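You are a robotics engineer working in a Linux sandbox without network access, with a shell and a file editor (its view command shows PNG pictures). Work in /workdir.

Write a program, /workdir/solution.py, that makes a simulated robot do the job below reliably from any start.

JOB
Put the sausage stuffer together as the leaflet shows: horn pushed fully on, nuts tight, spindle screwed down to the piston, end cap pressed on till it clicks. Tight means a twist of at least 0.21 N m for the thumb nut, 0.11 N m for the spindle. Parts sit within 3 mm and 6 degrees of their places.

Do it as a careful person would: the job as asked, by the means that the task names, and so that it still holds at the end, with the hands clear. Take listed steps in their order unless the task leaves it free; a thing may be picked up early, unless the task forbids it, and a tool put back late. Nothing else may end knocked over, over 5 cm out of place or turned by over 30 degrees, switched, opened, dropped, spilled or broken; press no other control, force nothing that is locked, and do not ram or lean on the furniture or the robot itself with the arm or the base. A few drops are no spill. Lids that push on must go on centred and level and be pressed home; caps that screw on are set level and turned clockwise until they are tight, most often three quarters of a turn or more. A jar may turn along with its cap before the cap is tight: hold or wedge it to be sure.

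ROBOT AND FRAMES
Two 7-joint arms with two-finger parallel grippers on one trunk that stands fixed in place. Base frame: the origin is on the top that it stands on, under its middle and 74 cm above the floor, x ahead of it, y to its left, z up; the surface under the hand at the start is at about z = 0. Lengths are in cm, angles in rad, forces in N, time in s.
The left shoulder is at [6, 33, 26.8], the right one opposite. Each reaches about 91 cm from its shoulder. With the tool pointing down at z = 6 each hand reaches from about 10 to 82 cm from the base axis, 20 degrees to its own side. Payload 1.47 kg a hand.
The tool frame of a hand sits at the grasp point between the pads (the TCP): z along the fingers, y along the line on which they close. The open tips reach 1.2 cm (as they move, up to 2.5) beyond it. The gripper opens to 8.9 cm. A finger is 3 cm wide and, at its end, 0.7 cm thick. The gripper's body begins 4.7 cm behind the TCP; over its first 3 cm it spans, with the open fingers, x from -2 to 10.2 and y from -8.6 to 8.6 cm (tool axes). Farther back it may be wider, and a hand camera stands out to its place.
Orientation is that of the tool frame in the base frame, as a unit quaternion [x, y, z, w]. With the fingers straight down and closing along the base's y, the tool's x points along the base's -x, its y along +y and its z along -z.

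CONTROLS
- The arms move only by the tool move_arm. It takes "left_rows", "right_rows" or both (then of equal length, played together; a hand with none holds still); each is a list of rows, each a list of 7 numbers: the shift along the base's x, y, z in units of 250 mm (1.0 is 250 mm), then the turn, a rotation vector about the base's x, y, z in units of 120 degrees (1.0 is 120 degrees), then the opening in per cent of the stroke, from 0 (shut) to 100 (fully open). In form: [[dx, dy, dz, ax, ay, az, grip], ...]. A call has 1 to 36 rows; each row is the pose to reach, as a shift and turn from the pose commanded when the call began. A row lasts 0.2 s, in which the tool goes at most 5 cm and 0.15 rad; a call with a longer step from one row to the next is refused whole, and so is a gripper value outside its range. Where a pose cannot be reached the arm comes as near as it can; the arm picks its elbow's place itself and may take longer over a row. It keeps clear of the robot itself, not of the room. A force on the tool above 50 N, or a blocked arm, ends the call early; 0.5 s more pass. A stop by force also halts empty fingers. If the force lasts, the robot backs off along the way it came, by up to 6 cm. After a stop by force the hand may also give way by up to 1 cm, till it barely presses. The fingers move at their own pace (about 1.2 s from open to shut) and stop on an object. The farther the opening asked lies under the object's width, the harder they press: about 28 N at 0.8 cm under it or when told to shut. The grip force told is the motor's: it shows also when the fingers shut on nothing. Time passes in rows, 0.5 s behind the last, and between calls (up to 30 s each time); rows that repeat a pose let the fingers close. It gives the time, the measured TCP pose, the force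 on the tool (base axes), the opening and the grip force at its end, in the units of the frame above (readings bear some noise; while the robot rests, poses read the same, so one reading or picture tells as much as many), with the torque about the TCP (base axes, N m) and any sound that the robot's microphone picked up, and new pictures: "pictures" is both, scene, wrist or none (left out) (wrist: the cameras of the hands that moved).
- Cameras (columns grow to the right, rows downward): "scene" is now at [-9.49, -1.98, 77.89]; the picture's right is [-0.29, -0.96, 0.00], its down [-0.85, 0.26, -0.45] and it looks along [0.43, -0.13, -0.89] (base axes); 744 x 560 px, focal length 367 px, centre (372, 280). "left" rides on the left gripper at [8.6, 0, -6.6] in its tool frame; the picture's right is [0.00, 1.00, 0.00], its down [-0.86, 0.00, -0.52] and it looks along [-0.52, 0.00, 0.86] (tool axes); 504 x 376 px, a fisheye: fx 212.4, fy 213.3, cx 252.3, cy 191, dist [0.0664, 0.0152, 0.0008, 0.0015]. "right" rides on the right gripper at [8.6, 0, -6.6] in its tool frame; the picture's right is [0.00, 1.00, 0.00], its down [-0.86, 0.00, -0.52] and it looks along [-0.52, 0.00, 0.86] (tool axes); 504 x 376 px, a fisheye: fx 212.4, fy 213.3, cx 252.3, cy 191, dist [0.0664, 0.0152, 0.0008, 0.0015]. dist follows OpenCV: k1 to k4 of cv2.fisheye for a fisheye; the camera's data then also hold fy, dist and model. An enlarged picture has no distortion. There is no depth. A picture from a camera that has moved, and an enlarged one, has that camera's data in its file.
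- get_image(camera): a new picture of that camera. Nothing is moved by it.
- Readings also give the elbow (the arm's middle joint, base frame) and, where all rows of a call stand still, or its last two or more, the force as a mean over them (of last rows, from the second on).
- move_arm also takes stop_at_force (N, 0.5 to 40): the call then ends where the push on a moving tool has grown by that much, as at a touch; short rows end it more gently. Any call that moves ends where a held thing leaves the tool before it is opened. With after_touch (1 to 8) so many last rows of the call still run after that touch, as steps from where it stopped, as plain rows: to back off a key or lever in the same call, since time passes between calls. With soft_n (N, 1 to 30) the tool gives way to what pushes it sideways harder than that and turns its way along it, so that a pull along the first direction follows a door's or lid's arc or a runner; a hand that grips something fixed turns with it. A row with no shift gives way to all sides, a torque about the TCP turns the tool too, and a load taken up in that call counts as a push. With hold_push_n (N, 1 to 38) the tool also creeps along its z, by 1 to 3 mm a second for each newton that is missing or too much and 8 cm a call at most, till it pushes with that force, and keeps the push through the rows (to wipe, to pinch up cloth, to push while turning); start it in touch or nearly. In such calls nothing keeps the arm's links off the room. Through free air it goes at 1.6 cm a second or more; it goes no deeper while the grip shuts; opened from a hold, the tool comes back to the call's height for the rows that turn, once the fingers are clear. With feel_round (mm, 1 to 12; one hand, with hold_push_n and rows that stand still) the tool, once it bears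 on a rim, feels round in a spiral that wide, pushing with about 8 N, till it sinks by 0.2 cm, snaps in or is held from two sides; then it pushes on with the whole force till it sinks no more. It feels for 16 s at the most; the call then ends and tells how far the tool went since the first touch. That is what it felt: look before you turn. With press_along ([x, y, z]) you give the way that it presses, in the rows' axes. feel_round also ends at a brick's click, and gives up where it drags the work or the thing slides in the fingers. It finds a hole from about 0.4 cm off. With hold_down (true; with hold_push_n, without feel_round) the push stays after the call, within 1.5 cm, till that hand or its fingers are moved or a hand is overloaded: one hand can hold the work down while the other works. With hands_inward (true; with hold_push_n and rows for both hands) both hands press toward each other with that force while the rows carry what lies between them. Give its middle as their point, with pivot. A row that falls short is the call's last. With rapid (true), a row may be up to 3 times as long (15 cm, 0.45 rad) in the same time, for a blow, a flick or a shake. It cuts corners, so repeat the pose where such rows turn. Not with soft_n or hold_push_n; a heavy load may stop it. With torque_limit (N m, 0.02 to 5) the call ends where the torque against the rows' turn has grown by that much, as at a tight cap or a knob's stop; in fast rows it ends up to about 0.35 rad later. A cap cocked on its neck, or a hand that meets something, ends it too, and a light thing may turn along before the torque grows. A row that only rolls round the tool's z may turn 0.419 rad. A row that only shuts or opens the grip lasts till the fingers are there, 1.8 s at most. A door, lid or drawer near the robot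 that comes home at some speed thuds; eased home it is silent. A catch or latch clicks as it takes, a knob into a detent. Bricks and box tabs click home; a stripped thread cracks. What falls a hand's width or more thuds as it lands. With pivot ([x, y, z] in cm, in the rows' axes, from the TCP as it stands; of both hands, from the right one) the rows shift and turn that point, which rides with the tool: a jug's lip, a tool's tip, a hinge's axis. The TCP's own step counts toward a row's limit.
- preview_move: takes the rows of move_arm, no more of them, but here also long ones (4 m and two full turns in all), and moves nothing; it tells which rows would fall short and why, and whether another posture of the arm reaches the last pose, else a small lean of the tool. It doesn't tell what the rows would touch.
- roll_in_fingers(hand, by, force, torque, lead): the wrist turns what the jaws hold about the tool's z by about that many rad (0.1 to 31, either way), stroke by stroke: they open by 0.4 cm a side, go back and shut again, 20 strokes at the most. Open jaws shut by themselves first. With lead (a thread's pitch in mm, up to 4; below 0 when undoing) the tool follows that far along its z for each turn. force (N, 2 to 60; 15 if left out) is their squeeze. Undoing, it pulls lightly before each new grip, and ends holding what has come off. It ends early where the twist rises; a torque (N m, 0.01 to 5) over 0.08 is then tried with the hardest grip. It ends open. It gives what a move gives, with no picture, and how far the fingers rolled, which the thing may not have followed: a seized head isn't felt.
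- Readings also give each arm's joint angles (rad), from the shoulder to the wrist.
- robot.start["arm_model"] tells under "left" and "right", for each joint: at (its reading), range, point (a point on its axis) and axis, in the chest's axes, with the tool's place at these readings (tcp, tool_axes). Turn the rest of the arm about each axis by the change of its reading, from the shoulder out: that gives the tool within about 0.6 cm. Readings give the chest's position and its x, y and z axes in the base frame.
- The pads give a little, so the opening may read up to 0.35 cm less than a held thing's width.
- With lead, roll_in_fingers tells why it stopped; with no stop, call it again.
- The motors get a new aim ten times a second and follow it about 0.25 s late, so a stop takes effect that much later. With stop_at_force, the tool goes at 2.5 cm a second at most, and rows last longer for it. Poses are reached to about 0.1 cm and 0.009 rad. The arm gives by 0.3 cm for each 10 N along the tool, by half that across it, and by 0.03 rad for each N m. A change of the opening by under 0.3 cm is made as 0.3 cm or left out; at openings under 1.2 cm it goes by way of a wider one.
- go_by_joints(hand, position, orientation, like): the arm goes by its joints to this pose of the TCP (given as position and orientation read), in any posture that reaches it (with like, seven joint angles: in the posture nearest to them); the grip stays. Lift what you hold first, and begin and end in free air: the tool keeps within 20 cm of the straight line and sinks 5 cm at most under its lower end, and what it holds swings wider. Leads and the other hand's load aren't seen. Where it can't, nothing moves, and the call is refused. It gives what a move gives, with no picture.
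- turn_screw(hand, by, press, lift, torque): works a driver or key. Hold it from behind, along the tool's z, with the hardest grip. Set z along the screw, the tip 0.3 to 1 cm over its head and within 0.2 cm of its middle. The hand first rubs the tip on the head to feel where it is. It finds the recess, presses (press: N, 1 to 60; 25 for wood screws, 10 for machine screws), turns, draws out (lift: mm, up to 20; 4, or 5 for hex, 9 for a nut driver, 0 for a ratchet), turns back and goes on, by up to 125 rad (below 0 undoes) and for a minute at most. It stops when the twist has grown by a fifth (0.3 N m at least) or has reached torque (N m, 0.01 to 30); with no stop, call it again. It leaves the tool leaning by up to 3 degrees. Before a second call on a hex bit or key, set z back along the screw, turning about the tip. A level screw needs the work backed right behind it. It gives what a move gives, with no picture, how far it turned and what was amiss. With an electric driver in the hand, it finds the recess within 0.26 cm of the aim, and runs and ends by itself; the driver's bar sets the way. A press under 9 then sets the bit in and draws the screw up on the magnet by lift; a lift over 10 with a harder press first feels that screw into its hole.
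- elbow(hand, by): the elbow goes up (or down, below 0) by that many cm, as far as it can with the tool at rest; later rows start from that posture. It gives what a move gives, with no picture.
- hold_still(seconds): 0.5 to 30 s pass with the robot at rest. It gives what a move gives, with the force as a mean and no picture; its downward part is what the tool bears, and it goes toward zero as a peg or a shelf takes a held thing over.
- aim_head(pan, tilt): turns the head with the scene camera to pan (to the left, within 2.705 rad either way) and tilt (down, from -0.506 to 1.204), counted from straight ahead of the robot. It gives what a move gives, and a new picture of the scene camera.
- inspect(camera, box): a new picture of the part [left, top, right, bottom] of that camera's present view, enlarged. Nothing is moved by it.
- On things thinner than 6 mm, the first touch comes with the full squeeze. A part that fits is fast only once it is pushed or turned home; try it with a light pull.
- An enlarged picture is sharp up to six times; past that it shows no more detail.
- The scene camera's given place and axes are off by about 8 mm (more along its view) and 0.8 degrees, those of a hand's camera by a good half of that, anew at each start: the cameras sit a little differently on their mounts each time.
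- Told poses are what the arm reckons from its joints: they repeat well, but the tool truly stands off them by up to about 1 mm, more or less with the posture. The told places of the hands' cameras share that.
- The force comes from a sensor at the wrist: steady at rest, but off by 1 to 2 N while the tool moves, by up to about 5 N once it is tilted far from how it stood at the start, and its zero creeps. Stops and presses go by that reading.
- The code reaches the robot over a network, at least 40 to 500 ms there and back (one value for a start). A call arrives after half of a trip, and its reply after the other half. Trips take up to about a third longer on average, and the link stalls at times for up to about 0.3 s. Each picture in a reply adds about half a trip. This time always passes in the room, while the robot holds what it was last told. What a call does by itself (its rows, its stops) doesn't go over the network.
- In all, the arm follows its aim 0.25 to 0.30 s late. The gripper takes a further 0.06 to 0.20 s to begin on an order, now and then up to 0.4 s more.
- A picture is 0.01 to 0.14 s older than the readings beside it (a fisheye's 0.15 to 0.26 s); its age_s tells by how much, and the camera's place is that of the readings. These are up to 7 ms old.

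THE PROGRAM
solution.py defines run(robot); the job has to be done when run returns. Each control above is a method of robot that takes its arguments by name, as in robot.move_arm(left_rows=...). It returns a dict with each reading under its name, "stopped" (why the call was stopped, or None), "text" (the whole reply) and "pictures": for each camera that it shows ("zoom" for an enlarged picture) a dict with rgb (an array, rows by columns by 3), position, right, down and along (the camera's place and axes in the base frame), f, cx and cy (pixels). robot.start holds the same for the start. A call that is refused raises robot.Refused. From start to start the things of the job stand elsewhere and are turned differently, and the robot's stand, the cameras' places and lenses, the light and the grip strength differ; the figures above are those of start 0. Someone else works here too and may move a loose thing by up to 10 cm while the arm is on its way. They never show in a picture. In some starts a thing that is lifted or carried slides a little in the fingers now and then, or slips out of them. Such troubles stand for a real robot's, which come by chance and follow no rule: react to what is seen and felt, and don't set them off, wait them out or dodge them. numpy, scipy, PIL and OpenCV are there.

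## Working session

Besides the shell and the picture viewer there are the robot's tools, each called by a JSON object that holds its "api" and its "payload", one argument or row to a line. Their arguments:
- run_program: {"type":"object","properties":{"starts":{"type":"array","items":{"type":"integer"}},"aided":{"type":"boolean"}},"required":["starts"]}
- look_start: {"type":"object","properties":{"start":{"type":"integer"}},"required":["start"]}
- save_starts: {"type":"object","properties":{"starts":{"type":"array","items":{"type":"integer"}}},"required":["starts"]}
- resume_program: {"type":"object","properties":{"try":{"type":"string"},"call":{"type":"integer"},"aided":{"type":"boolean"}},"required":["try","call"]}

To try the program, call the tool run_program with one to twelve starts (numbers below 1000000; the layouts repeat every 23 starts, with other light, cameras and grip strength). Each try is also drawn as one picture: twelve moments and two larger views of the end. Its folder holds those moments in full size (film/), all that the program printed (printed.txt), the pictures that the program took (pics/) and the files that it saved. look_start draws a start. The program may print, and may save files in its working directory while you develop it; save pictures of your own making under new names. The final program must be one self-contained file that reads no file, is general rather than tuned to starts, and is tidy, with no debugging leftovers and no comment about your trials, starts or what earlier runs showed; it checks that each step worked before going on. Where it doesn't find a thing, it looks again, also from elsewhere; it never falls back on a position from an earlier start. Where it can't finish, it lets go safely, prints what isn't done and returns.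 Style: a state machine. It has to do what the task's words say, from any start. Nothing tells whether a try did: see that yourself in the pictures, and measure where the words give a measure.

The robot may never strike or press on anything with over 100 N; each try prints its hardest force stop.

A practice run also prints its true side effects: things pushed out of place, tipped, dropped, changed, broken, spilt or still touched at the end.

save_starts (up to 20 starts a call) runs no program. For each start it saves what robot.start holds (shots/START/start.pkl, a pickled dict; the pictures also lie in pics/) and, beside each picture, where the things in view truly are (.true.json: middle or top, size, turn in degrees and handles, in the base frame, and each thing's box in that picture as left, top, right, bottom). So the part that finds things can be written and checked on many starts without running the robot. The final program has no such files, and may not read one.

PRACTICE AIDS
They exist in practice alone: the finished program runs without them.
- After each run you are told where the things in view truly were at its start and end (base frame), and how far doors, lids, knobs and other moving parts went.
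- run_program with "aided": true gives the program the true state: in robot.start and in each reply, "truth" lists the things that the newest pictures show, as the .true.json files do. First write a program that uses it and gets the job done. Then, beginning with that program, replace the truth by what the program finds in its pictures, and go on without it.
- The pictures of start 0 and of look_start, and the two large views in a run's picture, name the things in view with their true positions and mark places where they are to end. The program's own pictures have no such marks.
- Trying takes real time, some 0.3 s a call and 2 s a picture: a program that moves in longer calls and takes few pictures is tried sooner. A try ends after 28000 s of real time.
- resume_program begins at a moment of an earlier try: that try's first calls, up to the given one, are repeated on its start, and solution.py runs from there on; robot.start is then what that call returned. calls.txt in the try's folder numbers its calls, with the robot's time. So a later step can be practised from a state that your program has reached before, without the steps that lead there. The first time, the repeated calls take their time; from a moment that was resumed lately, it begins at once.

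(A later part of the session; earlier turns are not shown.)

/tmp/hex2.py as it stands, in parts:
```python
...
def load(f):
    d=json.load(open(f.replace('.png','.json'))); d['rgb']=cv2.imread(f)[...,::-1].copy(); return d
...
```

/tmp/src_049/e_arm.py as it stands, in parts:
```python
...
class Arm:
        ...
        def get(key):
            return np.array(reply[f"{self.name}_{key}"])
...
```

```bash
cd /workdir; cat src/f_scene.py; ls runs/049_start187 runs/049_start187/pics | head -120; cat runs/049_start187/printed.txt
```

```text
# --------------------------------------------------------------------- scene

FOUND = 0.48        # least product of the shares of a thing's outline and colours that a picture has to bear out


def find_table(picture):
    """The pose of the table top: the rectangle of its size that covers the most wood."""
    ahead = picture.project(level_grid(np.arange(8.0, 42), np.arange(-30.0, 30)))
    wood = np.median(tint(sample(picture.smooth, ahead)), (0, 1))
    is_wood = (np.linalg.norm(tint(picture.smooth) - wood, axis=2) < 0.15).astype(np.float32)
    grid, best = level_grid(np.arange(-100.0, 130), np.arange(-130.0, 130)), (0.4, None)
    for yaw in np.radians(np.arange(-80, 81)):
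        points = Pose.flat(0, 0, 0, yaw) @ grid
        pixels = picture.project(points)
        cover = cv2.blur(sample(is_wood, pixels) * picture.inside(pixels),
                         tuple(int(2 * half) for half in TABLE_HALF[::-1]), borderType=cv2.BORDER_CONSTANT)
        if cover.max() > best[0]:
            best = cover.max(), Pose.flat(*points.reshape(-1, 3)[cover.argmax()], yaw)
    if best[1] is None:
        raise Trouble("the table doesn't show")
    return best[1]


class Scene:
    """Where the things are, as far as that is known, and the search for those that aren't."""

    def __init__(self, cell):
        self.cell = cell
        self.poses = {}
        self.rides_on = {"horn": "rest", "spindle": "rest"}
        self.lost = {name: None for name in SHAPES if name not in self.rides_on}    # with their last poses
        self.misses = {name: [] for name in SHAPES}     # poses in which a hand didn't find a thing
        self.tumbled = set()    # parts that have fallen, and may lie any way
        self.held = None        # the name of the part that a hand has
        self.anchored = False   # whether a hand's camera has measured the base
        self.skew = Pose()      # what corrects the head camera's told pose
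        self.doubt = None       # for each of the cell's spots, how much it is worth a closer look
        self.looks = 0          # since a thing was last lost
        self.eyes = []          # the places from which the hands have searched since then

    def solids(self, *skip):
        return [solid for name, pose in self.poses.items() if name not in skip and name != self.held
                for solid in placed(pose, SHAPES[name].solids)]

    def carrier(self, name):
        return self.rides_on.get(name, name)

    def known_solids(self):
        return self.solids(*(name for name in self.poses if self.carrier(name) in self.lost))

    def forget(self, name):
        """A thing isn't where it should be; it is most likely near there."""
        name = self.carrier(name)
        self.lost[name], self.looks, self.eyes = self.poses[name], 0, []
        self.misses[name].append(self.poses[name])
        self.move(name, self.poses[name].shifted(-self.poses[name].p * UP))
        self.doubt = 1e-6 + self.nearness(self.poses[name].p, 8)

    def nearness(self, place, radius):
        return 1 / (1 + (np.linalg.norm(self.cell.spots - place, axis=-1) / radius) ** 6)

    def move(self, name, pose):
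        """Sets a thing's pose; what it stands on and what stands on that go along."""
        change = pose @ self.poses[name].inverse()
        for other in self.poses:
            if self.carrier(other) == self.carrier(name):
                self.poses[other] = change @ self.poses[other]

    def lift(self, name):
        self.rides_on.pop(name, None)
        self.misses[name] = []

    def mount(self, name, pose):
        self.poses[name], self.rides_on[name] = pose, "base"

    def anchor(self, base):
        """Takes the base's exact pose. The head can then be set right by it, and the leaflet be measured anew."""
        self.move("base", base)
        self.anchored, self.doubt = True, None
        self.lost["leaflet"] = None

    def free_places(self, name, lies):
        """Places on the table, near the base, with room for a part that lies like this and for the hand round it."""
        cell, turns = self.cell, spins(8)
        spots, outline = cell.spots, lies @ SHAPES[name].outline(OBLIQUE)[0][::5] * vec(1, 1, 0)
        points = spots[:, None, None] + np.array([spin @ outline for spin in turns])
        room = np.minimum(Solids(self.solids(name)).distance(points + UP), cell.room.distance(points) - 10).min(2)
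        edge = np.min(TABLE_HALF - np.abs(cell.table.inverse() @ points)[..., :2], (2, 3))
        reach = np.array([np.linalg.norm(spots - arm.chain.foot, axis=1) for arm in cell.arms.values()])
        cost = np.linalg.norm(spots - self.poses["base"].p, axis=1) + 5 * np.maximum(np.abs(reach - 44) - 19, 0).sum(0)
        cost = np.where((room > 2) & (edge > 4), cost[:, None] + 5 * np.maximum(7 - room, 0), np.inf).ravel()
        best = np.argsort(cost)[:min(96, np.isfinite(cost).sum())]
        if not len(best):
            raise Trouble("the table has no free spot")
        return [Pose(spots[i // len(turns)]) @ turns[i % len(turns)] for i in best]

    # ---- finding things in a picture

    def members(self, name):
        """A thing and those that stand on it, each with its pose in the thing's frame."""
        riders = [other for other, carrier in self.rides_on.items() if carrier == name]
        if name == "rest":
            return {name: Pose(), **{other: ON_REST[other] for other in riders}}
        return {name: Pose(), **{other: self.poses[name].inverse() @ self.poses[other] for other in riders}}

    def figure(self, name):
        members = self.members(name)
        return Group([(SHAPES[other], pose) for other, pose in members.items()]) if len(members) > 1 else SHAPES[name]

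    def guises(self, name):
        """The shapes in which a lost thing may show."""
        fallen = FALLS.get(name, []) if self.lost[name] else []
        return fallen if name == "horn" else [self.figure(name)] + fallen

    def floor(self, spots):
        """The spots, lifted onto the plate of the base or of the rest where they lie on it."""
        for name, half, top in (("base", (7.7, 9.2), PLATE_TOP), ("rest", (5.7, 4.7), 0.8)):
            if name not in self.lost:
                on_plate = np.all(np.abs(self.poses[name].inverse() @ spots)[:, :2] < half, 1)
                spots = spots + top * on_plate[:, None] * UP
        return spots

    def refuted(self, name, pose):
        """How often a hand has missed the thing in this very pose."""
        return sum(np.linalg.norm(pose.p - missed.p) < 1 and pose.R[:, 2] @ missed.R[:, 2] > 0.95
                   for missed in self.misses[name])

    def has_room(self, shape, pose):
        """Whether a shape in this pose keeps out of the known things."""
        others = Solids(self.known_solids())
        return (others.distance(Solids(placed(pose, shape.solids)).centre).min() > 0.1
                and np.percentile(others.distance(pose @ shape.outline(50 * UP)[0]), 10) > -0.3)

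    def hidden(self, picture, points, screens, margin):
        """Which points the robot or the known things hide from a camera."""
        centres, radii = self.cell.body()
        far = np.linalg.norm(centres[0] - picture.camera.p, axis=1) > radii + 12
        return (~picture.inside(picture.project(points))
                | screened(picture.camera.p, points, (centres[:, far], radii[far] + margin))[0]
                | covered(picture, points, self.known_solids() + screens, margin))

    def detect(self, picture, maps, patches, names, screens=(), close=False):
        """Looks for those of these things that are lost, on these patches of the table. Only a `close` look can
        find a thing where a hand has missed it before."""
        screens, before = list(screens), len(self.lost)
        level, sighted = self.floor(patches.reshape(-1, 3)), []
        level = level[~self.hidden(picture, level + 0.5 * UP, screens, -1.0)]
        for name in [name for name in names if name in self.lost]:
            others = self.known_solids() + screens
            least = FOUND - 0.02 * min(self.looks, 9) * (close and name in self.tumbled)    # it may lie askew
            for shape in self.guises(name):
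                for pose, support in sightings(picture, maps, shape, level, others):
                    score = support * colour_match(picture, maps, shape, pose, others)
                    refuted = self.refuted(name, pose @ shape.lies)
                    if score > least + 0.08 * max(refuted - 1, 0) and (close or not refuted):
                        rank = score - 0.02 * shape.lies.tilt - 0.3 * refuted
                        sighted.append((rank, name, shape, pose, least / support))
        for _, name, shape, pose, least in sorted(sighted, key=lambda one: -one[0]):
            if (name in self.lost and self.has_room(shape, pose)
                    and colour_match(picture, maps, shape, pose, self.known_solids() + screens) > least):
                self.poses.update({other: pose @ shape.lies @ own for other, own in self.members(name).items()})
                self.tumbled |= {name} if shape.lies.tilt > 1 else set()
                del self.lost[name]
        if len(self.lost) < before and self.lost.keys() & set(names):
            self.detect(picture, maps, patches, names, screens, close)

    # ---- the head's search

    def overview(self):
        """The head's view of the whole table, pieced together from enlarged pictures."""
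        whole = self.cell.call("aim_head", pan=0.0, tilt=1.2)["pictures"]["scene"]
        picture, zoom = Picture(whole), 3
        pixels = picture.project(np.concatenate([self.cell.spots, self.cell.spots + 12 * UP]))
        low, high = np.clip([pixels.min(0) - 10, pixels.max(0) + 10], 0, picture.size).astype(int)
        tile = (picture.size / zoom).astype(int)
        rgb = cv2.resize(picture.rgb[low[1]:high[1], low[0]:high[0]], None, fx=zoom, fy=zoom)
        centre = (picture.centre + 0.5 - low) * zoom
        for corner in product(*(np.linspace(a, max(a, b - side), int(np.ceil((b - a) / (side - 4))))
                                for a, b, side in zip(low, high, tile))):
            corner = np.minimum(corner, picture.size - tile).astype(int)
            part = Picture(self.cell.zoom("scene", corner, corner + tile))
            scale = zoom * picture.f / part.f
            onto = np.c_[scale * np.eye(2), centre - 0.5 - scale * part.centre]
            cv2.warpAffine(part.rgb, onto, rgb.shape[1::-1], rgb, borderMode=cv2.BORDER_TRANSPARENT)
        return Picture({**whole, "rgb": rgb, "f": zoom * whole["f"], "cx": centre[0], "cy": centre[1]})

    def clear_view(self):
        cell = self.cell
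        if cell.table is None:
            whole = cell.call("aim_head", pan=0.0, tilt=1.2)["pictures"]["scene"]
            cell.head = np.array(whole["position"])
            cell.set_table(find_table(Picture(whole)))
        unknown = [] if "leaflet" in self.poses else [box((-150, 150), (-150, 150), (0, 24))]
        for arm in cell.arms.values():
            arm.park(self.solids() + cell.counter + unknown)

    def set_head_right(self, picture):
        """Corrects the head camera's pose so that the bare base shows where it is, and measures the table anew."""
        base = self.poses["base"]
        seen = search(picture, BASE, [base @ Pose.flat(0, 0, 0, yaw) for yaw in (0, -0.02, 0.02, -0.04, 0.04)], 4.0)[0]
        seen, support = fit(BASE, seen, [picture], (1, 1, 1.2, 0.012, 0.012, 0.03), reaches=WIDE)
        if support > FOUND:
            self.skew = base @ seen.inverse() @ self.skew
            picture.camera = self.skew @ picture.told
            guesses = [self.cell.table @ Pose.flat(0, 0, 0, k / 100) for k in range(-4, 5)]
            table = search(picture, TABLE, guesses, 6.0)[0]
            self.cell.set_table(fit(TABLE, table, [picture], (1, 1, 0, 0, 0, 0.01), reaches=WIDE)[0])

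    def survey(self, picture):
        """Looks for the lost things in the head's picture, and notes where a hand should look for those left."""
        cell = self.cell
        picture.camera = self.skew @ picture.told
        maps = colour_maps(picture, cell.spots)
        self.detect(picture, maps, cell.patches, ["base"])
        if "base" not in self.lost and "base" not in self.rides_on.values():
            self.set_head_right(picture)
        self.detect(picture, maps, cell.patches, ["leaflet"])
        if self.anchored:
            self.detect(picture, maps, cell.patches, SHAPES)
            hidden = self.hidden(picture, cell.patches.reshape(-1, 3), [], 1.0).reshape(len(cell.spots), -1)
            strange = (coloured(picture, maps, "wood", cell.patches) < 0.3) & ~hidden
            free = Solids(self.known_solids()).distance(cell.spots) > 1.5
            likely = free * self.nearness(self.poses["base"].p, 50)
            likely += sum(30 * self.nearness(last.p * vec(1, 1, 0), 12) for last in self.lost.values() if last)
            self.doubt = (1e-6 + likely) * (0.03 + hidden.mean(1) + 20 * np.minimum(strange.mean(1), 0.3))

    # ---- a hand's search

    def most_doubtful(self):
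        """The middle of the patch of table that is most worth a closer look."""
        spots = self.cell.spots
        nearness = self.nearness(spots[:, None], 9)
        weights = self.doubt * nearness[(nearness @ self.doubt).argmax()]
        return weights @ spots / weights.sum()

    def rate_view(self, arm, tool, target):
        """The cost of a look at the target: it should be near, show well clear of the fingers, and from a new side."""
        aside = np.linalg.norm(unit(tool.inverse() @ target - arm.eye.p) - unit(vec(-0.2, 0, 1)))
        stale = sum(np.linalg.norm(tool @ arm.eye.p - eye) < 9 for eye in self.eyes)
        return 0.4 * np.linalg.norm(tool @ vec(4, 0, 26) - target) + 5 * aside + 3 * stale

    def examine(self, picture, screens):
        """Looks for the lost things in a hand's picture."""
        cell = self.cell
        pixels = picture.project(cell.spots)
        patches = cell.patches[picture.inside(pixels)]
        if len(patches):
            maps = colour_maps(picture, patches[:, ::7].reshape(-1, 3))
            self.detect(picture, maps, patches, SHAPES, screens, close=True)
        shown = ~self.hidden(picture, cell.spots, screens, 1.0) & picture.inside(pixels, 60)
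        self.doubt *= np.where(shown, 0.1, 1.0)
        self.eyes.append(picture.camera.p)
runs/049_start187:
calls.txt
film
film.png
pics
printed.txt
solution.py

runs/049_start187/pics:
000_left.json
000_left.png
000_right.json
000_right.png
000_scene.json
000_scene.png
001_scene.json
001_scene.png
006_scene.json
006_scene.png
007_zoom.json
007_zoom.png
008_zoom.json
008_zoom.png
009_zoom.json
009_zoom.png
010_zoom.json
010_zoom.png
011_zoom.json
011_zoom.png
012_zoom.json
012_zoom.png
020_zoom.json
020_zoom.png
021_zoom.json
021_zoom.png
026_zoom.json
026_zoom.png
027_zoom.json
027_zoom.png
030_zoom.json
030_zoom.png
031_zoom.json
031_zoom.png
035_zoom.json
035_zoom.png
036_zoom.json
036_zoom.png
044_zoom.json
044_zoom.png
046_zoom.json
046_zoom.png
049_zoom.json
049_zoom.png
050_zoom.json
050_zoom.png
054_zoom.json
054_zoom.png
055_zoom.json
055_zoom.png
059_zoom.json
059_zoom.png
060_zoom.json
060_zoom.png
063_scene.json
063_scene.png
064_zoom.json
064_zoom.png
065_zoom.json
065_zoom.png
066_zoom.json
066_zoom.png
067_zoom.json
067_zoom.png
068_zoom.json
068_zoom.png
069_zoom.json
069_zoom.png
074_zoom.json
074_zoom.png
079_zoom.json
079_zoom.png
084_zoom.json
084_zoom.png
090_zoom.json
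090_zoom.png
097_zoom.json
097_zoom.png
102_zoom.json
102_zoom.png
110_zoom.json
110_zoom.png
116_scene.json
116_scene.png
117_zoom.json
117_zoom.png
118_zoom.json
118_zoom.png
119_zoom.json
119_zoom.png
120_zoom.json
120_zoom.png
121_zoom.json
121_zoom.png
122_zoom.json
122_zoom.png
129_zoom.json
129_zoom.png
136_zoom.json
136_zoom.png
144_zoom.json
144_zoom.png
149_zoom.json
149_zoom.png
156_zoom.json
156_zoom.png
161_zoom.json
161_zoom.png
170_zoom.json
170_zoom.png
175_scene.json
Not found: ring
Not done: ring, crank, cap
```

```bash
cd /workdir; awk '{print $1,$2,$3,$4}' runs/049_start187/calls.txt | sed -n 55,260p | tr '\n' ';' | cut -c1-6000; echo; ls runs/049_start187/pics/*.png | xargs -n1 basename | tr '\n' ' '; cat dev/sheet.py
```

```text
55 64.2 s inspect;56 64.4 s inspect;57 64.7 s inspect;58 64.9 s inspect;59 65.2 s inspect;60 65.4 s inspect;61 78.0 s move_arm;62 79.8 s go_by_joints;63 81.0 s hold_still;64 81.1 s inspect;65 84.0 s move_arm;66 85.8 s go_by_joints;67 87.0 s hold_still;68 87.1 s inspect;69 88.7 s move_arm;70 90.4 s go_by_joints;71 91.6 s hold_still;72 91.7 s inspect;73 93.2 s move_arm;74 95.0 s go_by_joints;75 98.0 s go_by_joints;76 99.2 s hold_still;77 99.3 s inspect;78 100.8 s move_arm;79 102.5 s go_by_joints;80 104.0 s go_by_joints;81 105.3 s go_by_joints;82 106.5 s hold_still;83 106.6 s inspect;84 108.0 s move_arm;85 109.7 s go_by_joints;86 110.9 s hold_still;87 111.0 s inspect;88 112.6 s move_arm;89 115.0 s go_by_joints;90 116.7 s go_by_joints;91 118.3 s go_by_joints;92 120.8 s go_by_joints;93 121.9 s hold_still;94 122.1 s inspect;95 124.0 s go_by_joints;96 125.7 s go_by_joints;97 127.3 s go_by_joints;98 129.0 s go_by_joints;99 130.2 s aim_head;100 130.4 s inspect;101 130.7 s inspect;102 130.9 s inspect;103 131.1 s inspect;104 131.4 s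 inspect;105 131.6 s inspect;106 134.4 s move_arm;107 136.2 s go_by_joints;108 137.8 s go_by_joints;109 139.4 s go_by_joints;110 140.5 s hold_still;111 140.7 s inspect;112 142.0 s move_arm;113 143.6 s go_by_joints;114 145.1 s go_by_joints;115 146.6 s go_by_joints;116 147.8 s hold_still;117 147.9 s inspect;118 149.3 s move_arm;119 151.1 s go_by_joints;120 153.4 s go_by_joints;121 155.7 s go_by_joints;122 157.4 s go_by_joints;123 158.5 s hold_still;124 158.7 s inspect;125 160.1 s move_arm;126 161.8 s go_by_joints;127 162.9 s hold_still;128 163.1 s inspect;129 164.6 s move_arm;130 166.0 s go_by_joints;131 167.5 s go_by_joints;132 169.8 s go_by_joints;133 170.9 s hold_still;134 171.1 s inspect;135 172.5 s move_arm;136 174.3 s go_by_joints;137 176.1 s go_by_joints;138 177.3 s hold_still;139 177.4 s inspect;140 178.9 s move_arm;141 180.5 s go_by_joints;142 182.1 s go_by_joints;143 184.4 s go_by_joints;144 186.2 s go_by_joints;145 187.9 s go_by_joints;146 189.0 s hold_still;147 189.2 s inspect;148 191.0 s go_by_joints;149 192.6 s go_by_joints;150 194.0 s go_by_joints;151 195.2 s aim_head;152 195.4 s inspect;153 195.7 s inspect;154 195.9 s inspect;155 196.1 s inspect;156 196.4 s inspect;157 196.6 s inspect;158 199.5 s move_arm;159 202.0 s go_by_joints;160 203.8 s go_by_joints;161 205.4 s go_by_joints;162 206.5 s hold_still;163 206.7 s inspect;164 208.0 s move_arm;165 209.7 s go_by_joints;166 211.2 s go_by_joints;167 212.7 s go_by_joints;168 215.2 s go_by_joints;169 216.4 s hold_still;170 216.5 s inspect;171 218.0 s move_arm;172 219.8 s go_by_joints;173 222.3 s go_by_joints;174 223.5 s hold_still;175 223.6 s inspect;176 225.8 s move_arm;177 227.6 s go_by_joints;178 229.1 s go_by_joints;179 230.3 s hold_still;180 230.4 s inspect;181 232.9 s move_arm;182 234.5 s go_by_joints;183 235.7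 s hold_still;184 235.8 s inspect;185 240.9 s move_arm;186 241.1 s inspect;187 243.6 s move_arm;188 245.6 s move_arm;189 247.7 s move_arm;190 250.2 s move_arm;191 251.2 s go_by_joints;192 253.3 s move_arm;193 254.4 s go_by_joints;194 256.6 s move_arm;195 257.7 s go_by_joints;196 260.0 s move_arm;197 261.1 s go_by_joints;198 262.2 s hold_still;199 262.4 s inspect;200 267.6 s move_arm;201 270.8 s move_arm;202 272.1 s move_arm;203 273.8 s move_arm;204 275.5 s move_arm;205 277.3 s go_by_joints;206 279.8 s go_by_joints;207 281.4 s go_by_joints;208 282.8 s go_by_joints;209 283.9 s hold_still;210 284.1 s inspect;211 289.2 s move_arm;212 289.4 s inspect;213 291.9 s move_arm;214 294.0 s move_arm;215 296.1 s move_arm;216 298.9 s move_arm;217 299.9 s go_by_joints;218 300.8 s move_arm;219 302.2 s move_arm;220 302.4 s inspect;221 302.7 s inspect;222 307.6 s move_arm;223 308.7 s move_arm;224 309.8 s move_arm;225 310.9 s move_arm;226 313.3 s move_arm;227 314.4 s hold_still;228 314.6 s inspect;229 316.0 s move_arm;230 317.7 s move_arm;231 317.9 s inspect;232 320.1 s move_arm;233 322.6 s go_by_joints;234 323.9 s go_by_joints;235 325.5 s go_by_joints;236 327.2 s go_by_joints;237 328.9 s go_by_joints;238 330.0 s hold_still;239 330.2 s inspect;240 336.2 s move_arm;241 336.4 s inspect;242 339.6 s move_arm;243 341.8 s move_arm;244 343.9 s move_arm;245 346.3 s move_arm;246 347.5 s go_by_joints;247 349.2 s move_arm;248 350.5 s go_by_joints;249 352.0 s move_arm;250 353.3 s go_by_joints;251 354.8 s move_arm;252 356.4 s move_arm;253 357.3 s move_arm;254 358.7 s move_arm;255 358.8 s inspect;256 359.2 s inspect;257 362.4 s move_arm;258 363.6 s move_arm;259 369.3 s move_arm;260 370.4 s hold_still;

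000_left.png 000_right.png 000_scene.png 001_scene.png 006_scene.png 007_zoom.png 008_zoom.png 009_zoom.png 010_zoom.png 011_zoom.png 012_zoom.png 020_zoom.png 021_zoom.png 026_zoom.png 027_zoom.png 030_zoom.png 031_zoom.png 035_zoom.png 036_zoom.png 044_zoom.png 046_zoom.png 049_zoom.png 050_zoom.png 054_zoom.png 055_zoom.png 059_zoom.png 060_zoom.png 063_scene.png 064_zoom.png 065_zoom.png 066_zoom.png 067_zoom.png 068_zoom.png 069_zoom.png 074_zoom.png 079_zoom.png 084_zoom.png 090_zoom.png 097_zoom.png 102_zoom.png 110_zoom.png 116_scene.png 117_zoom.png 118_zoom.png 119_zoom.png 120_zoom.png 121_zoom.png 122_zoom.png 129_zoom.png 136_zoom.png 144_zoom.png 149_zoom.png 156_zoom.png 161_zoom.png 170_zoom.png 175_scene.png 176_zoom.png 177_zoom.png 178_zoom.png 179_zoom.png 180_zoom.png 181_zoom.png 188_zoom.png 195_zoom.png 201_zoom.png 207_zoom.png 211_zoom.png 213_zoom.png 228_zoom.png 240_zoom.png 243_zoom.png 251_zoom.png 252_zoom.png 260_zoom.png 263_zoom.png 272_zoom.png 274_zoom.png 289_zoom.png 290_zoom.png 296_zoom.png 299_zoom.png 305_zoom.png 307_zoom.png 317_zoom.png 327_zoom.png 329_zoom.png 361_zoom.png 362_zoom.png 408_zoom.png 409_zoom.png 412_zoom.png 422_zoom.png 425_zoom.png 438_zoom.png 447_zoom.png 449_zoom.png 459_zoom.png 460_zoom.png 466_zoom.png 469_zoom.png 475_zoom.png 477_zoom.png 488_zoom.png 496_zoom.png 498_zoom.png 508_zoom.png 509_zoom.png 516_zoom.png 519_zoom.png 524_zoom.png 526_zoom.png 537_zoom.png 538_zoom.png 558_zoom.png 564_zoom.png 571_zoom.png 575_zoom.png 578_zoom.png 582_zoom.png 585_zoom.png 597_zoom.png 598_zoom.png 618_zoom.png 626_zoom.png 633_zoom.png 639_zoom.png 642_zoom.png 647_zoom.png 649_zoom.png 659_zoom.png 660_zoom.png 665_zoom.png 671_zoom.png 678_zoom.png 684_zoom.png 687_zoom.png 688_zoom.png import sys,glob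,cv2,numpy as np,os
# sheet.py out cols scale files...
out,cols,sc=sys.argv[1],int(sys.argv[2]),float(sys.argv[3])
ims=[]
for f in sys.argv[4:]:
    im=cv2.imread(f); im=cv2.resize(im,None,fx=sc,fy=sc,interpolation=cv2.INTER_AREA if sc<1 else cv2.INTER_CUBIC)
    cv2.putText(im,os.path.basename(f)[:-4],(3,14),0,0.5,(0,255,255),1); ims.append(im)
H=max(i.shape[0] for i in ims); W=max(i.shape[1] for i in ims)
rows=(len(ims)+cols-1)//cols
S=np.zeros((rows*H,cols*W,3),np.uint8)
for k,i in enumerate(ims): S[k//cols*H:k//cols*H+i.shape[0],k%cols*W:k%cols*W+i.shape[1]]=i
cv2.imwrite(out,S)
```

```bash
cd /workdir; cat > /tmp/eyes.py <<'E'
import json,glob,numpy as np
ring=np.array([34.5,-15.0,0.5])
for f in sorted(glob.glob('runs/049_start187/pics/*_zoom.json')):
    d=json.load(open(f))
    n=int(f.split('/')[-1][:3])
    if n>260: break
    if n==7: print(d.keys())
    p=np.array(d['position']); v=ring-p
    z=v@np.array(d['along'])
    u=d['cx']+d['f']*(v@np.array(d['right']))/z; w=d['cy']+d['f']*(v@np.array(d['down']))/z
    hit=p-np.array(d['along'])*p[2]/d['along'][2]
    print(n,np.round(p,0),'f',round(d['f']),'ring px',round(u),round(w), 'size', d.get('width'),d.get('height'))
E
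python /tmp/eyes.py
```

```text
dict_keys(['position', 'right', 'down', 'along', 'f', 'cx', 'cy', 'age_s'])
7 [-10.  -0.  77.] f 908 ring px 767 400 size None None
8 [-10.  -0.  77.] f 908 ring px 767 166 size None None
9 [-10.  -0.  77.] f 908 ring px 305 400 size None None
10 [-10.  -0.  77.] f 908 ring px 305 166 size None None
11 [-10.  -0.  77.] f 908 ring px -157 400 size None None
12 [-10.  -0.  77.] f 908 ring px -157 166 size None None
20 [ 14. -10.  29.] f 355 ring px 342 367 size None None
21 [ 14. -10.  29.] f 497 ring px 388 405 size None None
26 [ 19. -21.  29.] f 292 ring px 136 338 size None None
27 [ 19. -21.  29.] f 379 ring px 130 382 size None None
30 [ 30. -17.  29.] f 289 ring px 167 147 size None None
31 [ 30. -17.  29.] f 408 ring px 125 64 size None None
35 [27. -5. 29.] f 388 ring px 385 192 size None None
36 [27. -5. 29.] f 606 ring px 491 132 size None None
44 [ 23. -21.  29.] f 301 ring px 129 279 size None None
46 [ 23. -21.  29.] f 472 ring px 35 261 size None None
49 [ 30. -12.  29.] f 352 ring px 235 44 size None None
50 [ 30. -12.  29.] f 516 ring px 229 -86 size None None
54 [21. -4. 29.] f 349 ring px 402 275 size None None
55 [21. -4. 29.] f 623 ring px 504 246 size None None
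59 [ 13. -13.  29.] f 355 ring px 303 355 size None None
60 [ 13. -13.  29.] f 526 ring px 307 371 size None None
64 [-10.  -0.  77.] f 908 ring px 749 412 size None None
65 [-10.  -0.  77.] f 908 ring px 749 148 size None None
66 [-10.  -0.  77.] f 908 ring px 284 412 size None None
67 [-10.  -0.  77.] f 908 ring px 284 148 size None None
68 [-10.  -0.  77.] f 908 ring px -184 412 size None None
69 [-10.  -0.  77.] f 908 ring px -184 148 size None None
74 [ 33. -35.  33.] f 409 ring px 502 -160 size None None
79 [  8. -44.  33.] f 408 ring px 961 -14 size None None
84 [ 18. -56.  33.] f 406 ring px -261 -3850 size None None
90 [11.  6. 33.] f 381 ring px -161 -817 size None None
97 [  9. -30.  41.] f 557 ring px 419 566 size None None
102 [ 32. -34.  33.] f 409 ring px 490 -115 size None None
110 [ -2. -38.  33.] f 387 ring px -632 -1514 size None None
117 [-10.  -0.  77.] f 908 ring px 746 406 size None None
118 [-10.  -0.  77.] f 908 ring px 746 142 size None None
119 [-10.  -0.  77.] f 908 ring px 278 406 size None None
120 [-10.  -0.  77.] f 908 ring px 278 142 size None None
121 [-10.  -0.  77.] f 908 ring px -193 406 size None None
122 [-10.  -0.  77.] f 908 ring px -193 142 size None None
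129 [ 21. -50.  33.] f 408 ring px -37 -1758 size None None
136 [ -2. -45.  41.] f 532 ring px -283 333 size None None
144 [ 37. -33.  41.] f 520 ring px 24 -93 size None None
149 [ 39. -66.  33.] f 439 ring px -500 307 size None None
156 [11. -9. 33.] f 400 ring px -172 327 size None None
161 [ 19. -72.  33.] f 411 ring px -97 645 size None None
170 [ 17. -34.  33.] f 372 ring px 93 553 size None None
176 [-10.  -0.  77.] f 908 ring px 749 409 size None None
177 [-10.  -0.  77.] f 908 ring px 749 142 size None None
178 [-10.  -0.  77.] f 908 ring px 281 409 size None None
179 [-10.  -0.  77.] f 908 ring px 281 142 size None None
180 [-10.  -0.  77.] f 908 ring px -190 409 size None None
181 [-10.  -0.  77.] f 908 ring px -190 142 size None None
188 [ 21. -46.  33.] f 406 ring px 78 -1393 size None None
195 [-11. -36.  41.] f 639 ring px 482 655 size None None
201 [ 11. -66.  33.] f 440 ring px 811 530 size None None
207 [ 38. -41.  33.] f 411 ring px 155 532 size None None
211 [ 31. -61.  23.] f 1084 ring px 166 1128 size None None
213 [ 31. -61.  14.] f 1021 ring px 162 1131 size None None
228 [ 49. -18.  23.] f 886 ring px 165 52 size None None
240 [ 40. -26.  23.] f 1066 ring px 498 375 size None None
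243 [ 40. -26.  14.] f 1016 ring px 593 390 size None None
251 [ 19. -31.  23.] f 877 ring px 71 277 size None None
252 [ 19. -31.  23.] f 523 ring px 97 447 size None None
260 [ 19. -32.  11.] f 877 ring px -30 610 size None None
```

```bash
cd /workdir; python dev/sheet.py pics/s.png 3 0.7 runs/049_start187/pics/{064,066,020,026,035,059}_zoom.png
```

```text
(no output)
```

View /workdir/pics/s.png

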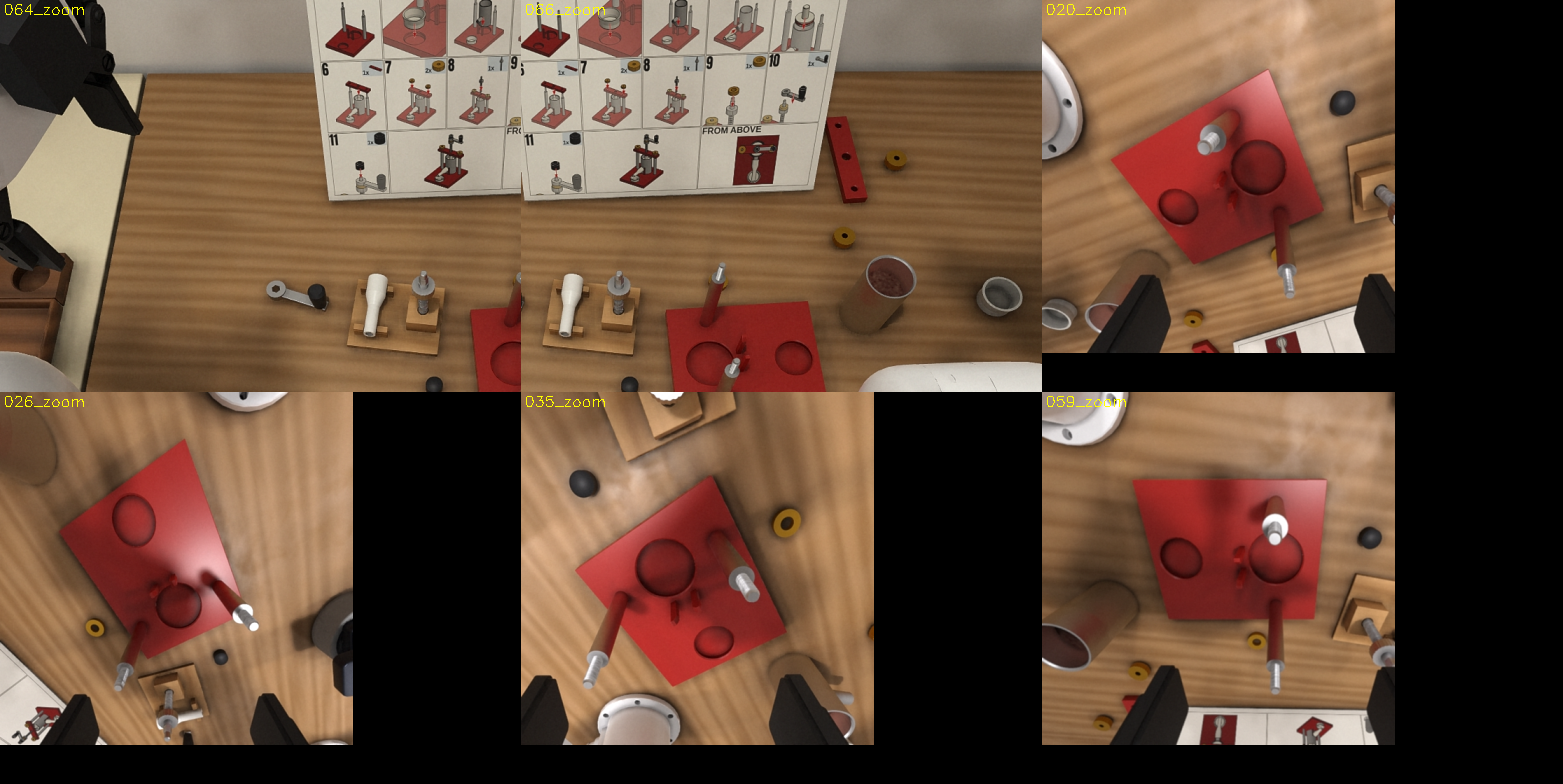

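```bash
cd /workdir; cat dev/build.py; cat dev/ed.py; ls dev; cat dev/x8.py; grep -n "UNDER_CRUISE\|def lowest\|def heading\|^ALL_ROUND" -A1 src/*.py | head -40
```

```text
"""python dev/build.py final | dev [aid] [resume=022_start4:123] [stop=cap:align] [x=dev/x1.py]"""
import sys,glob,ast,re
src=''.join(open(f).read() for f in sorted(glob.glob('/workdir/src/*.py')))
a=sys.argv[1:]; o=dict(x.split('=') for x in a if '=' in x)
if a[0]!='final':
    states=re.findall(r'    def (\w+)\(self\)',src.split('# ---- states')[1]); states=[s for s in states if re.search(rf'self\.{s}\b(?!\()',src)]
    r=o.get('resume','').split(':')
    src+=open('/workdir/dev/devlib.py').read()+f"\nAIDED={'aid' in a}; RESUME={(r[0],int(r[1])) if r[0] else None}; STOP={tuple(o['stop'].split(':')) if 'stop' in o else None}; STATES={states}\n"+open('/workdir/dev/wrap.py').read()
    if 'x' in o: src+=open('/workdir/'+o['x']).read()
ast.parse(src); open('/workdir/solution.py','w').write(src); print(len(src.split('\n')),'lines')
def sub(f,a,b):
    f='/workdir/'+f; s=open(f).read(); assert s.count(a)==1,(f,a,s.count(a)); open(f,'w').write(s.replace(a,b,1))
def between(f,a,b,new):
    f='/workdir/'+f; s=open(f).read(); i=s.index(a); j=s.index(b,i) if b else len(s); open(f,'w').write(s[:i]+new+s[j:])
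A,B,C,D,E,F,G=['src/'+x for x in 'a_geometry.py b_pictures.py c_parts.py d_kinematics.py e_arm.py f_scene.py g_job.py'.split()]
__pycache__
build.py
devlib.py
ed.py
kin_test.py
ld.py
md.py
measure.py
mock.py
mockall.sh
mount4.pkl
pk.py
rs.py
sheet.py
show_axes.py
show_balls.py
t1.py
t10.py
t11.py
t12.py
t13.py
t14.py
t15.py
t16.py
t17.py
t18.py
t19.py
t2.py
t20.py
t21.py
t22.py
t23.py
t24.py
t25.py
t26.py
t27.py
t28.py
t3.py
t4.py
t5.py
t6.py
t7.py
t8.py
t9.py
truth.py
wrap.py
x1.py
x2.py
x3.py
x4.py
x5.py
x6.py
x7.py
x8.py


def run(robot):
    robot.start["pictures"] = {name: robot.get_image(camera=name)["pictures"][name] for name in ("scene", "left", "right")}
    job = Job(robot)
    cell, scene = job.cell, job.scene
    cell.set_table(Pose.flat(25, -10, 0, 0.8))
    base = Pose.flat(22.9, -13.1, 0, np.radians(133))
    scene.poses = {"base": base}
    scene.lost = {}
    job.arm = arm = cell.arms["right"]
    for step in STEPS[:7]:
        scene.mount(step.name, scene.poses[step.partners[0]] @ Pose(step.seat))
    job.todo = [STEPS[7]]
    job.grip = STEPS[7].grip
    job.seat = scene.poses["crossbar"] @ Pose(STEPS[7].seat)
    job.seat = job.seat.shifted((arm.tool.p - job.seat.p) * vec(1, 1, 0))
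    scene.poses["spindle"] = job.seat.shifted(0.42 * UP)
    cell.rest()
    want = scene.poses["spindle"]
    for _ in range(2):
        found, support = max((job.see(SPINDLE, [want.shifted(dz * UP)], ["spindle"], (0.5, 0.5, 0.3, 0, 0, 0), 1.0) for dz in (-0.4, 0, 0.4)), key=lambda r: r[1])
        arm.mount[:3] += (want.p - found.p) @ arm.camera.R
        print("mount", arm.mount, support)
    job.engaged = True
    plain = cell.call

    def call(control, **k):
        r = plain(control, **k)
        if control in ("roll_in_fingers", "move_arm"):
            print(control, r["stopped"], r["right_position"], r["right_joint angles"], r["right_opening"], r["right_grip_force"], r.get("fingers rolled"))
        return r
    cell.call = call
    state = job.screw()
    print(state.__name__)
    arm.rise()
src/a_geometry.py:43:def heading(angle):
src/a_geometry.py-44-    return vec(np.cos(angle), np.sin(angle), 0)
--
src/c_parts.py:152:ALL_ROUND = np.arange(24) * PI / 12
src/c_parts.py-153-
--
src/d_kinematics.py:22:def lowest(tool, balls):
src/d_kinematics.py-23-    return np.min((tool @ balls[:, :3])[:, 2] - balls[:, 3])
--
src/e_arm.py:17:UNDER_CRUISE = box((-150, 150), (-150, 150), (-10, CRUISE - 2.5))
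src/e_arm.py-18-LEAST_SAFETY = 0.5
--
src/e_arm.py:122:        surroundings = self.in_tool(), Solids(solids + [UNDER_CRUISE]), (centres, radii + 1.5), 2.5, self.upright
src/e_arm.py-123-        ends = np.array([self.q, goal])
```

```bash
cd /workdir; cat dev/debug.py 2>/dev/null | head -150 || true; head -30 tab.txt | cut -c1-250
```

```text
--- start 0
  crank           [24.1, 21.5, 2.2] [8.9, 2.3, 4.4] 1.0 0 [0.0, 4.4] {}
  crossbar        [30.4, -43.6, 0.6] [15.0, 3.2, 1.2] 25.0 0 [0.0, 1.2] {}
  drip dish       [13.7, -7.2, 1.1] [5.2, 5.2, 2.2] 109.0 0 [0.0, 2.2] {}
  end cap         [39.7, 21.6, 0.9] [2.2, 2.2, 1.7] 91.0 0 [0.0, 1.7] {}
  leaflet         [60.6, -7.9, 13.3] [42.0, 19.3, 26.5] -90.0 0 [0.0, 26.5] {}
  parts rest      [30.8, 10.9, 1.6] [12.0, 10.0, 3.2] -96.0 0 [0.0, 3.2] {}
  piston          [11.6, -46.2, 2.1] [5.3, 5.3, 4.2] -88.0 0 [0.0, 4.2] {}
  spacer ring     [41.1, 11.5, 0.4] [2.6, 2.6, 0.8] -155.0 0 [0.0, 0.8] {}
  spindle         [30.5, 7.4, 6.6] [2.8, 2.8, 11.6] -96.0 0 [0.8, 12.4] {}
  stuffer barrel  [36.6, -21.2, 5.0] [6.0, 9.4, 10.0] 72.0 0 [0.0, 10.0] {}
  stuffer base    [31.3, -6.5, 7.9] [16.0, 19.0, 15.8] -90.0 0 [0.0, 15.8] {}
  stuffing horn   [31.2, 13.9, 2.7] [2.5, 2.5, 8.2] -96.0 90 [1.4, 3.9] {}
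  thumb nut       [25.6, -28.1, 0.7] [3.0, 3.0, 1.4] -2.0 0 [0.0, 1.4] {}
  thumb nut       [46.5, -11.8, 0.7] [3.0, 3.0, 1.4] 144.0 0 [0.0, 1.4] {}
--- start 1
  crank           [32.3, 17.2, 2.2] [8.9, 2.3, 4.4] -36.0 0 [0.0, 4.4] {}
  crossbar        [43.3, -40.6, 0.6] [15.0, 3.2, 1.2] -96.0 0 [0.0, 1.2] {}
  drip dish       [30.7, -53.0, 1.1] [5.2, 5.2, 2.2] -72.0 0 [0.0, 2.2] {}
  end cap         [46.7, 16.1, 0.9] [2.2, 2.2, 1.7] 89.0 0 [0.0, 1.7] {}
  leaflet         [61.2, -19.6, 13.3] [42.0, 19.3, 26.5] -92.0 0 [0.0, 26.5] {}
  parts rest      [39.0, 1.0, 1.6] [12.0, 10.0, 3.2] -60.0 0 [0.0, 3.2] {}
  piston          [18.4, -38.1, 2.1] [5.3, 5.3, 4.2] -67.0 0 [0.0, 4.2] {}
  spacer ring     [8.0, -4.4, 0.4] [2.6, 2.6, 0.8] 166.0 0 [0.0, 0.8] {}
  spindle         [40.8, -2.0, 6.6] [2.8, 2.8, 11.6] -60.0 0 [0.8, 12.4] {}
  stuffer barrel  [32.2, -37.3, 5.0] [6.0, 9.4, 10.0] 84.0 0 [0.0, 10.0] {}
  stuffer base    [28.9, -17.4, 7.9] [16.0, 19.0, 15.8] -93.0 0 [0.0, 15.8] {}
  stuffing horn   [37.6, 3.6, 2.7] [2.5, 2.5, 8.2] -60.0 90 [1.4, 3.9] {}
  thumb nut       [13.1, -23.2, 0.7] [3.0, 3.0, 1.4] -130.0 0 [0.0, 1.4] {}
  thumb nut       [38.3, -52.8, 0.7] [3.0, 3.0, 1.4] 148.0 0 [0.0, 1.4] {}
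```

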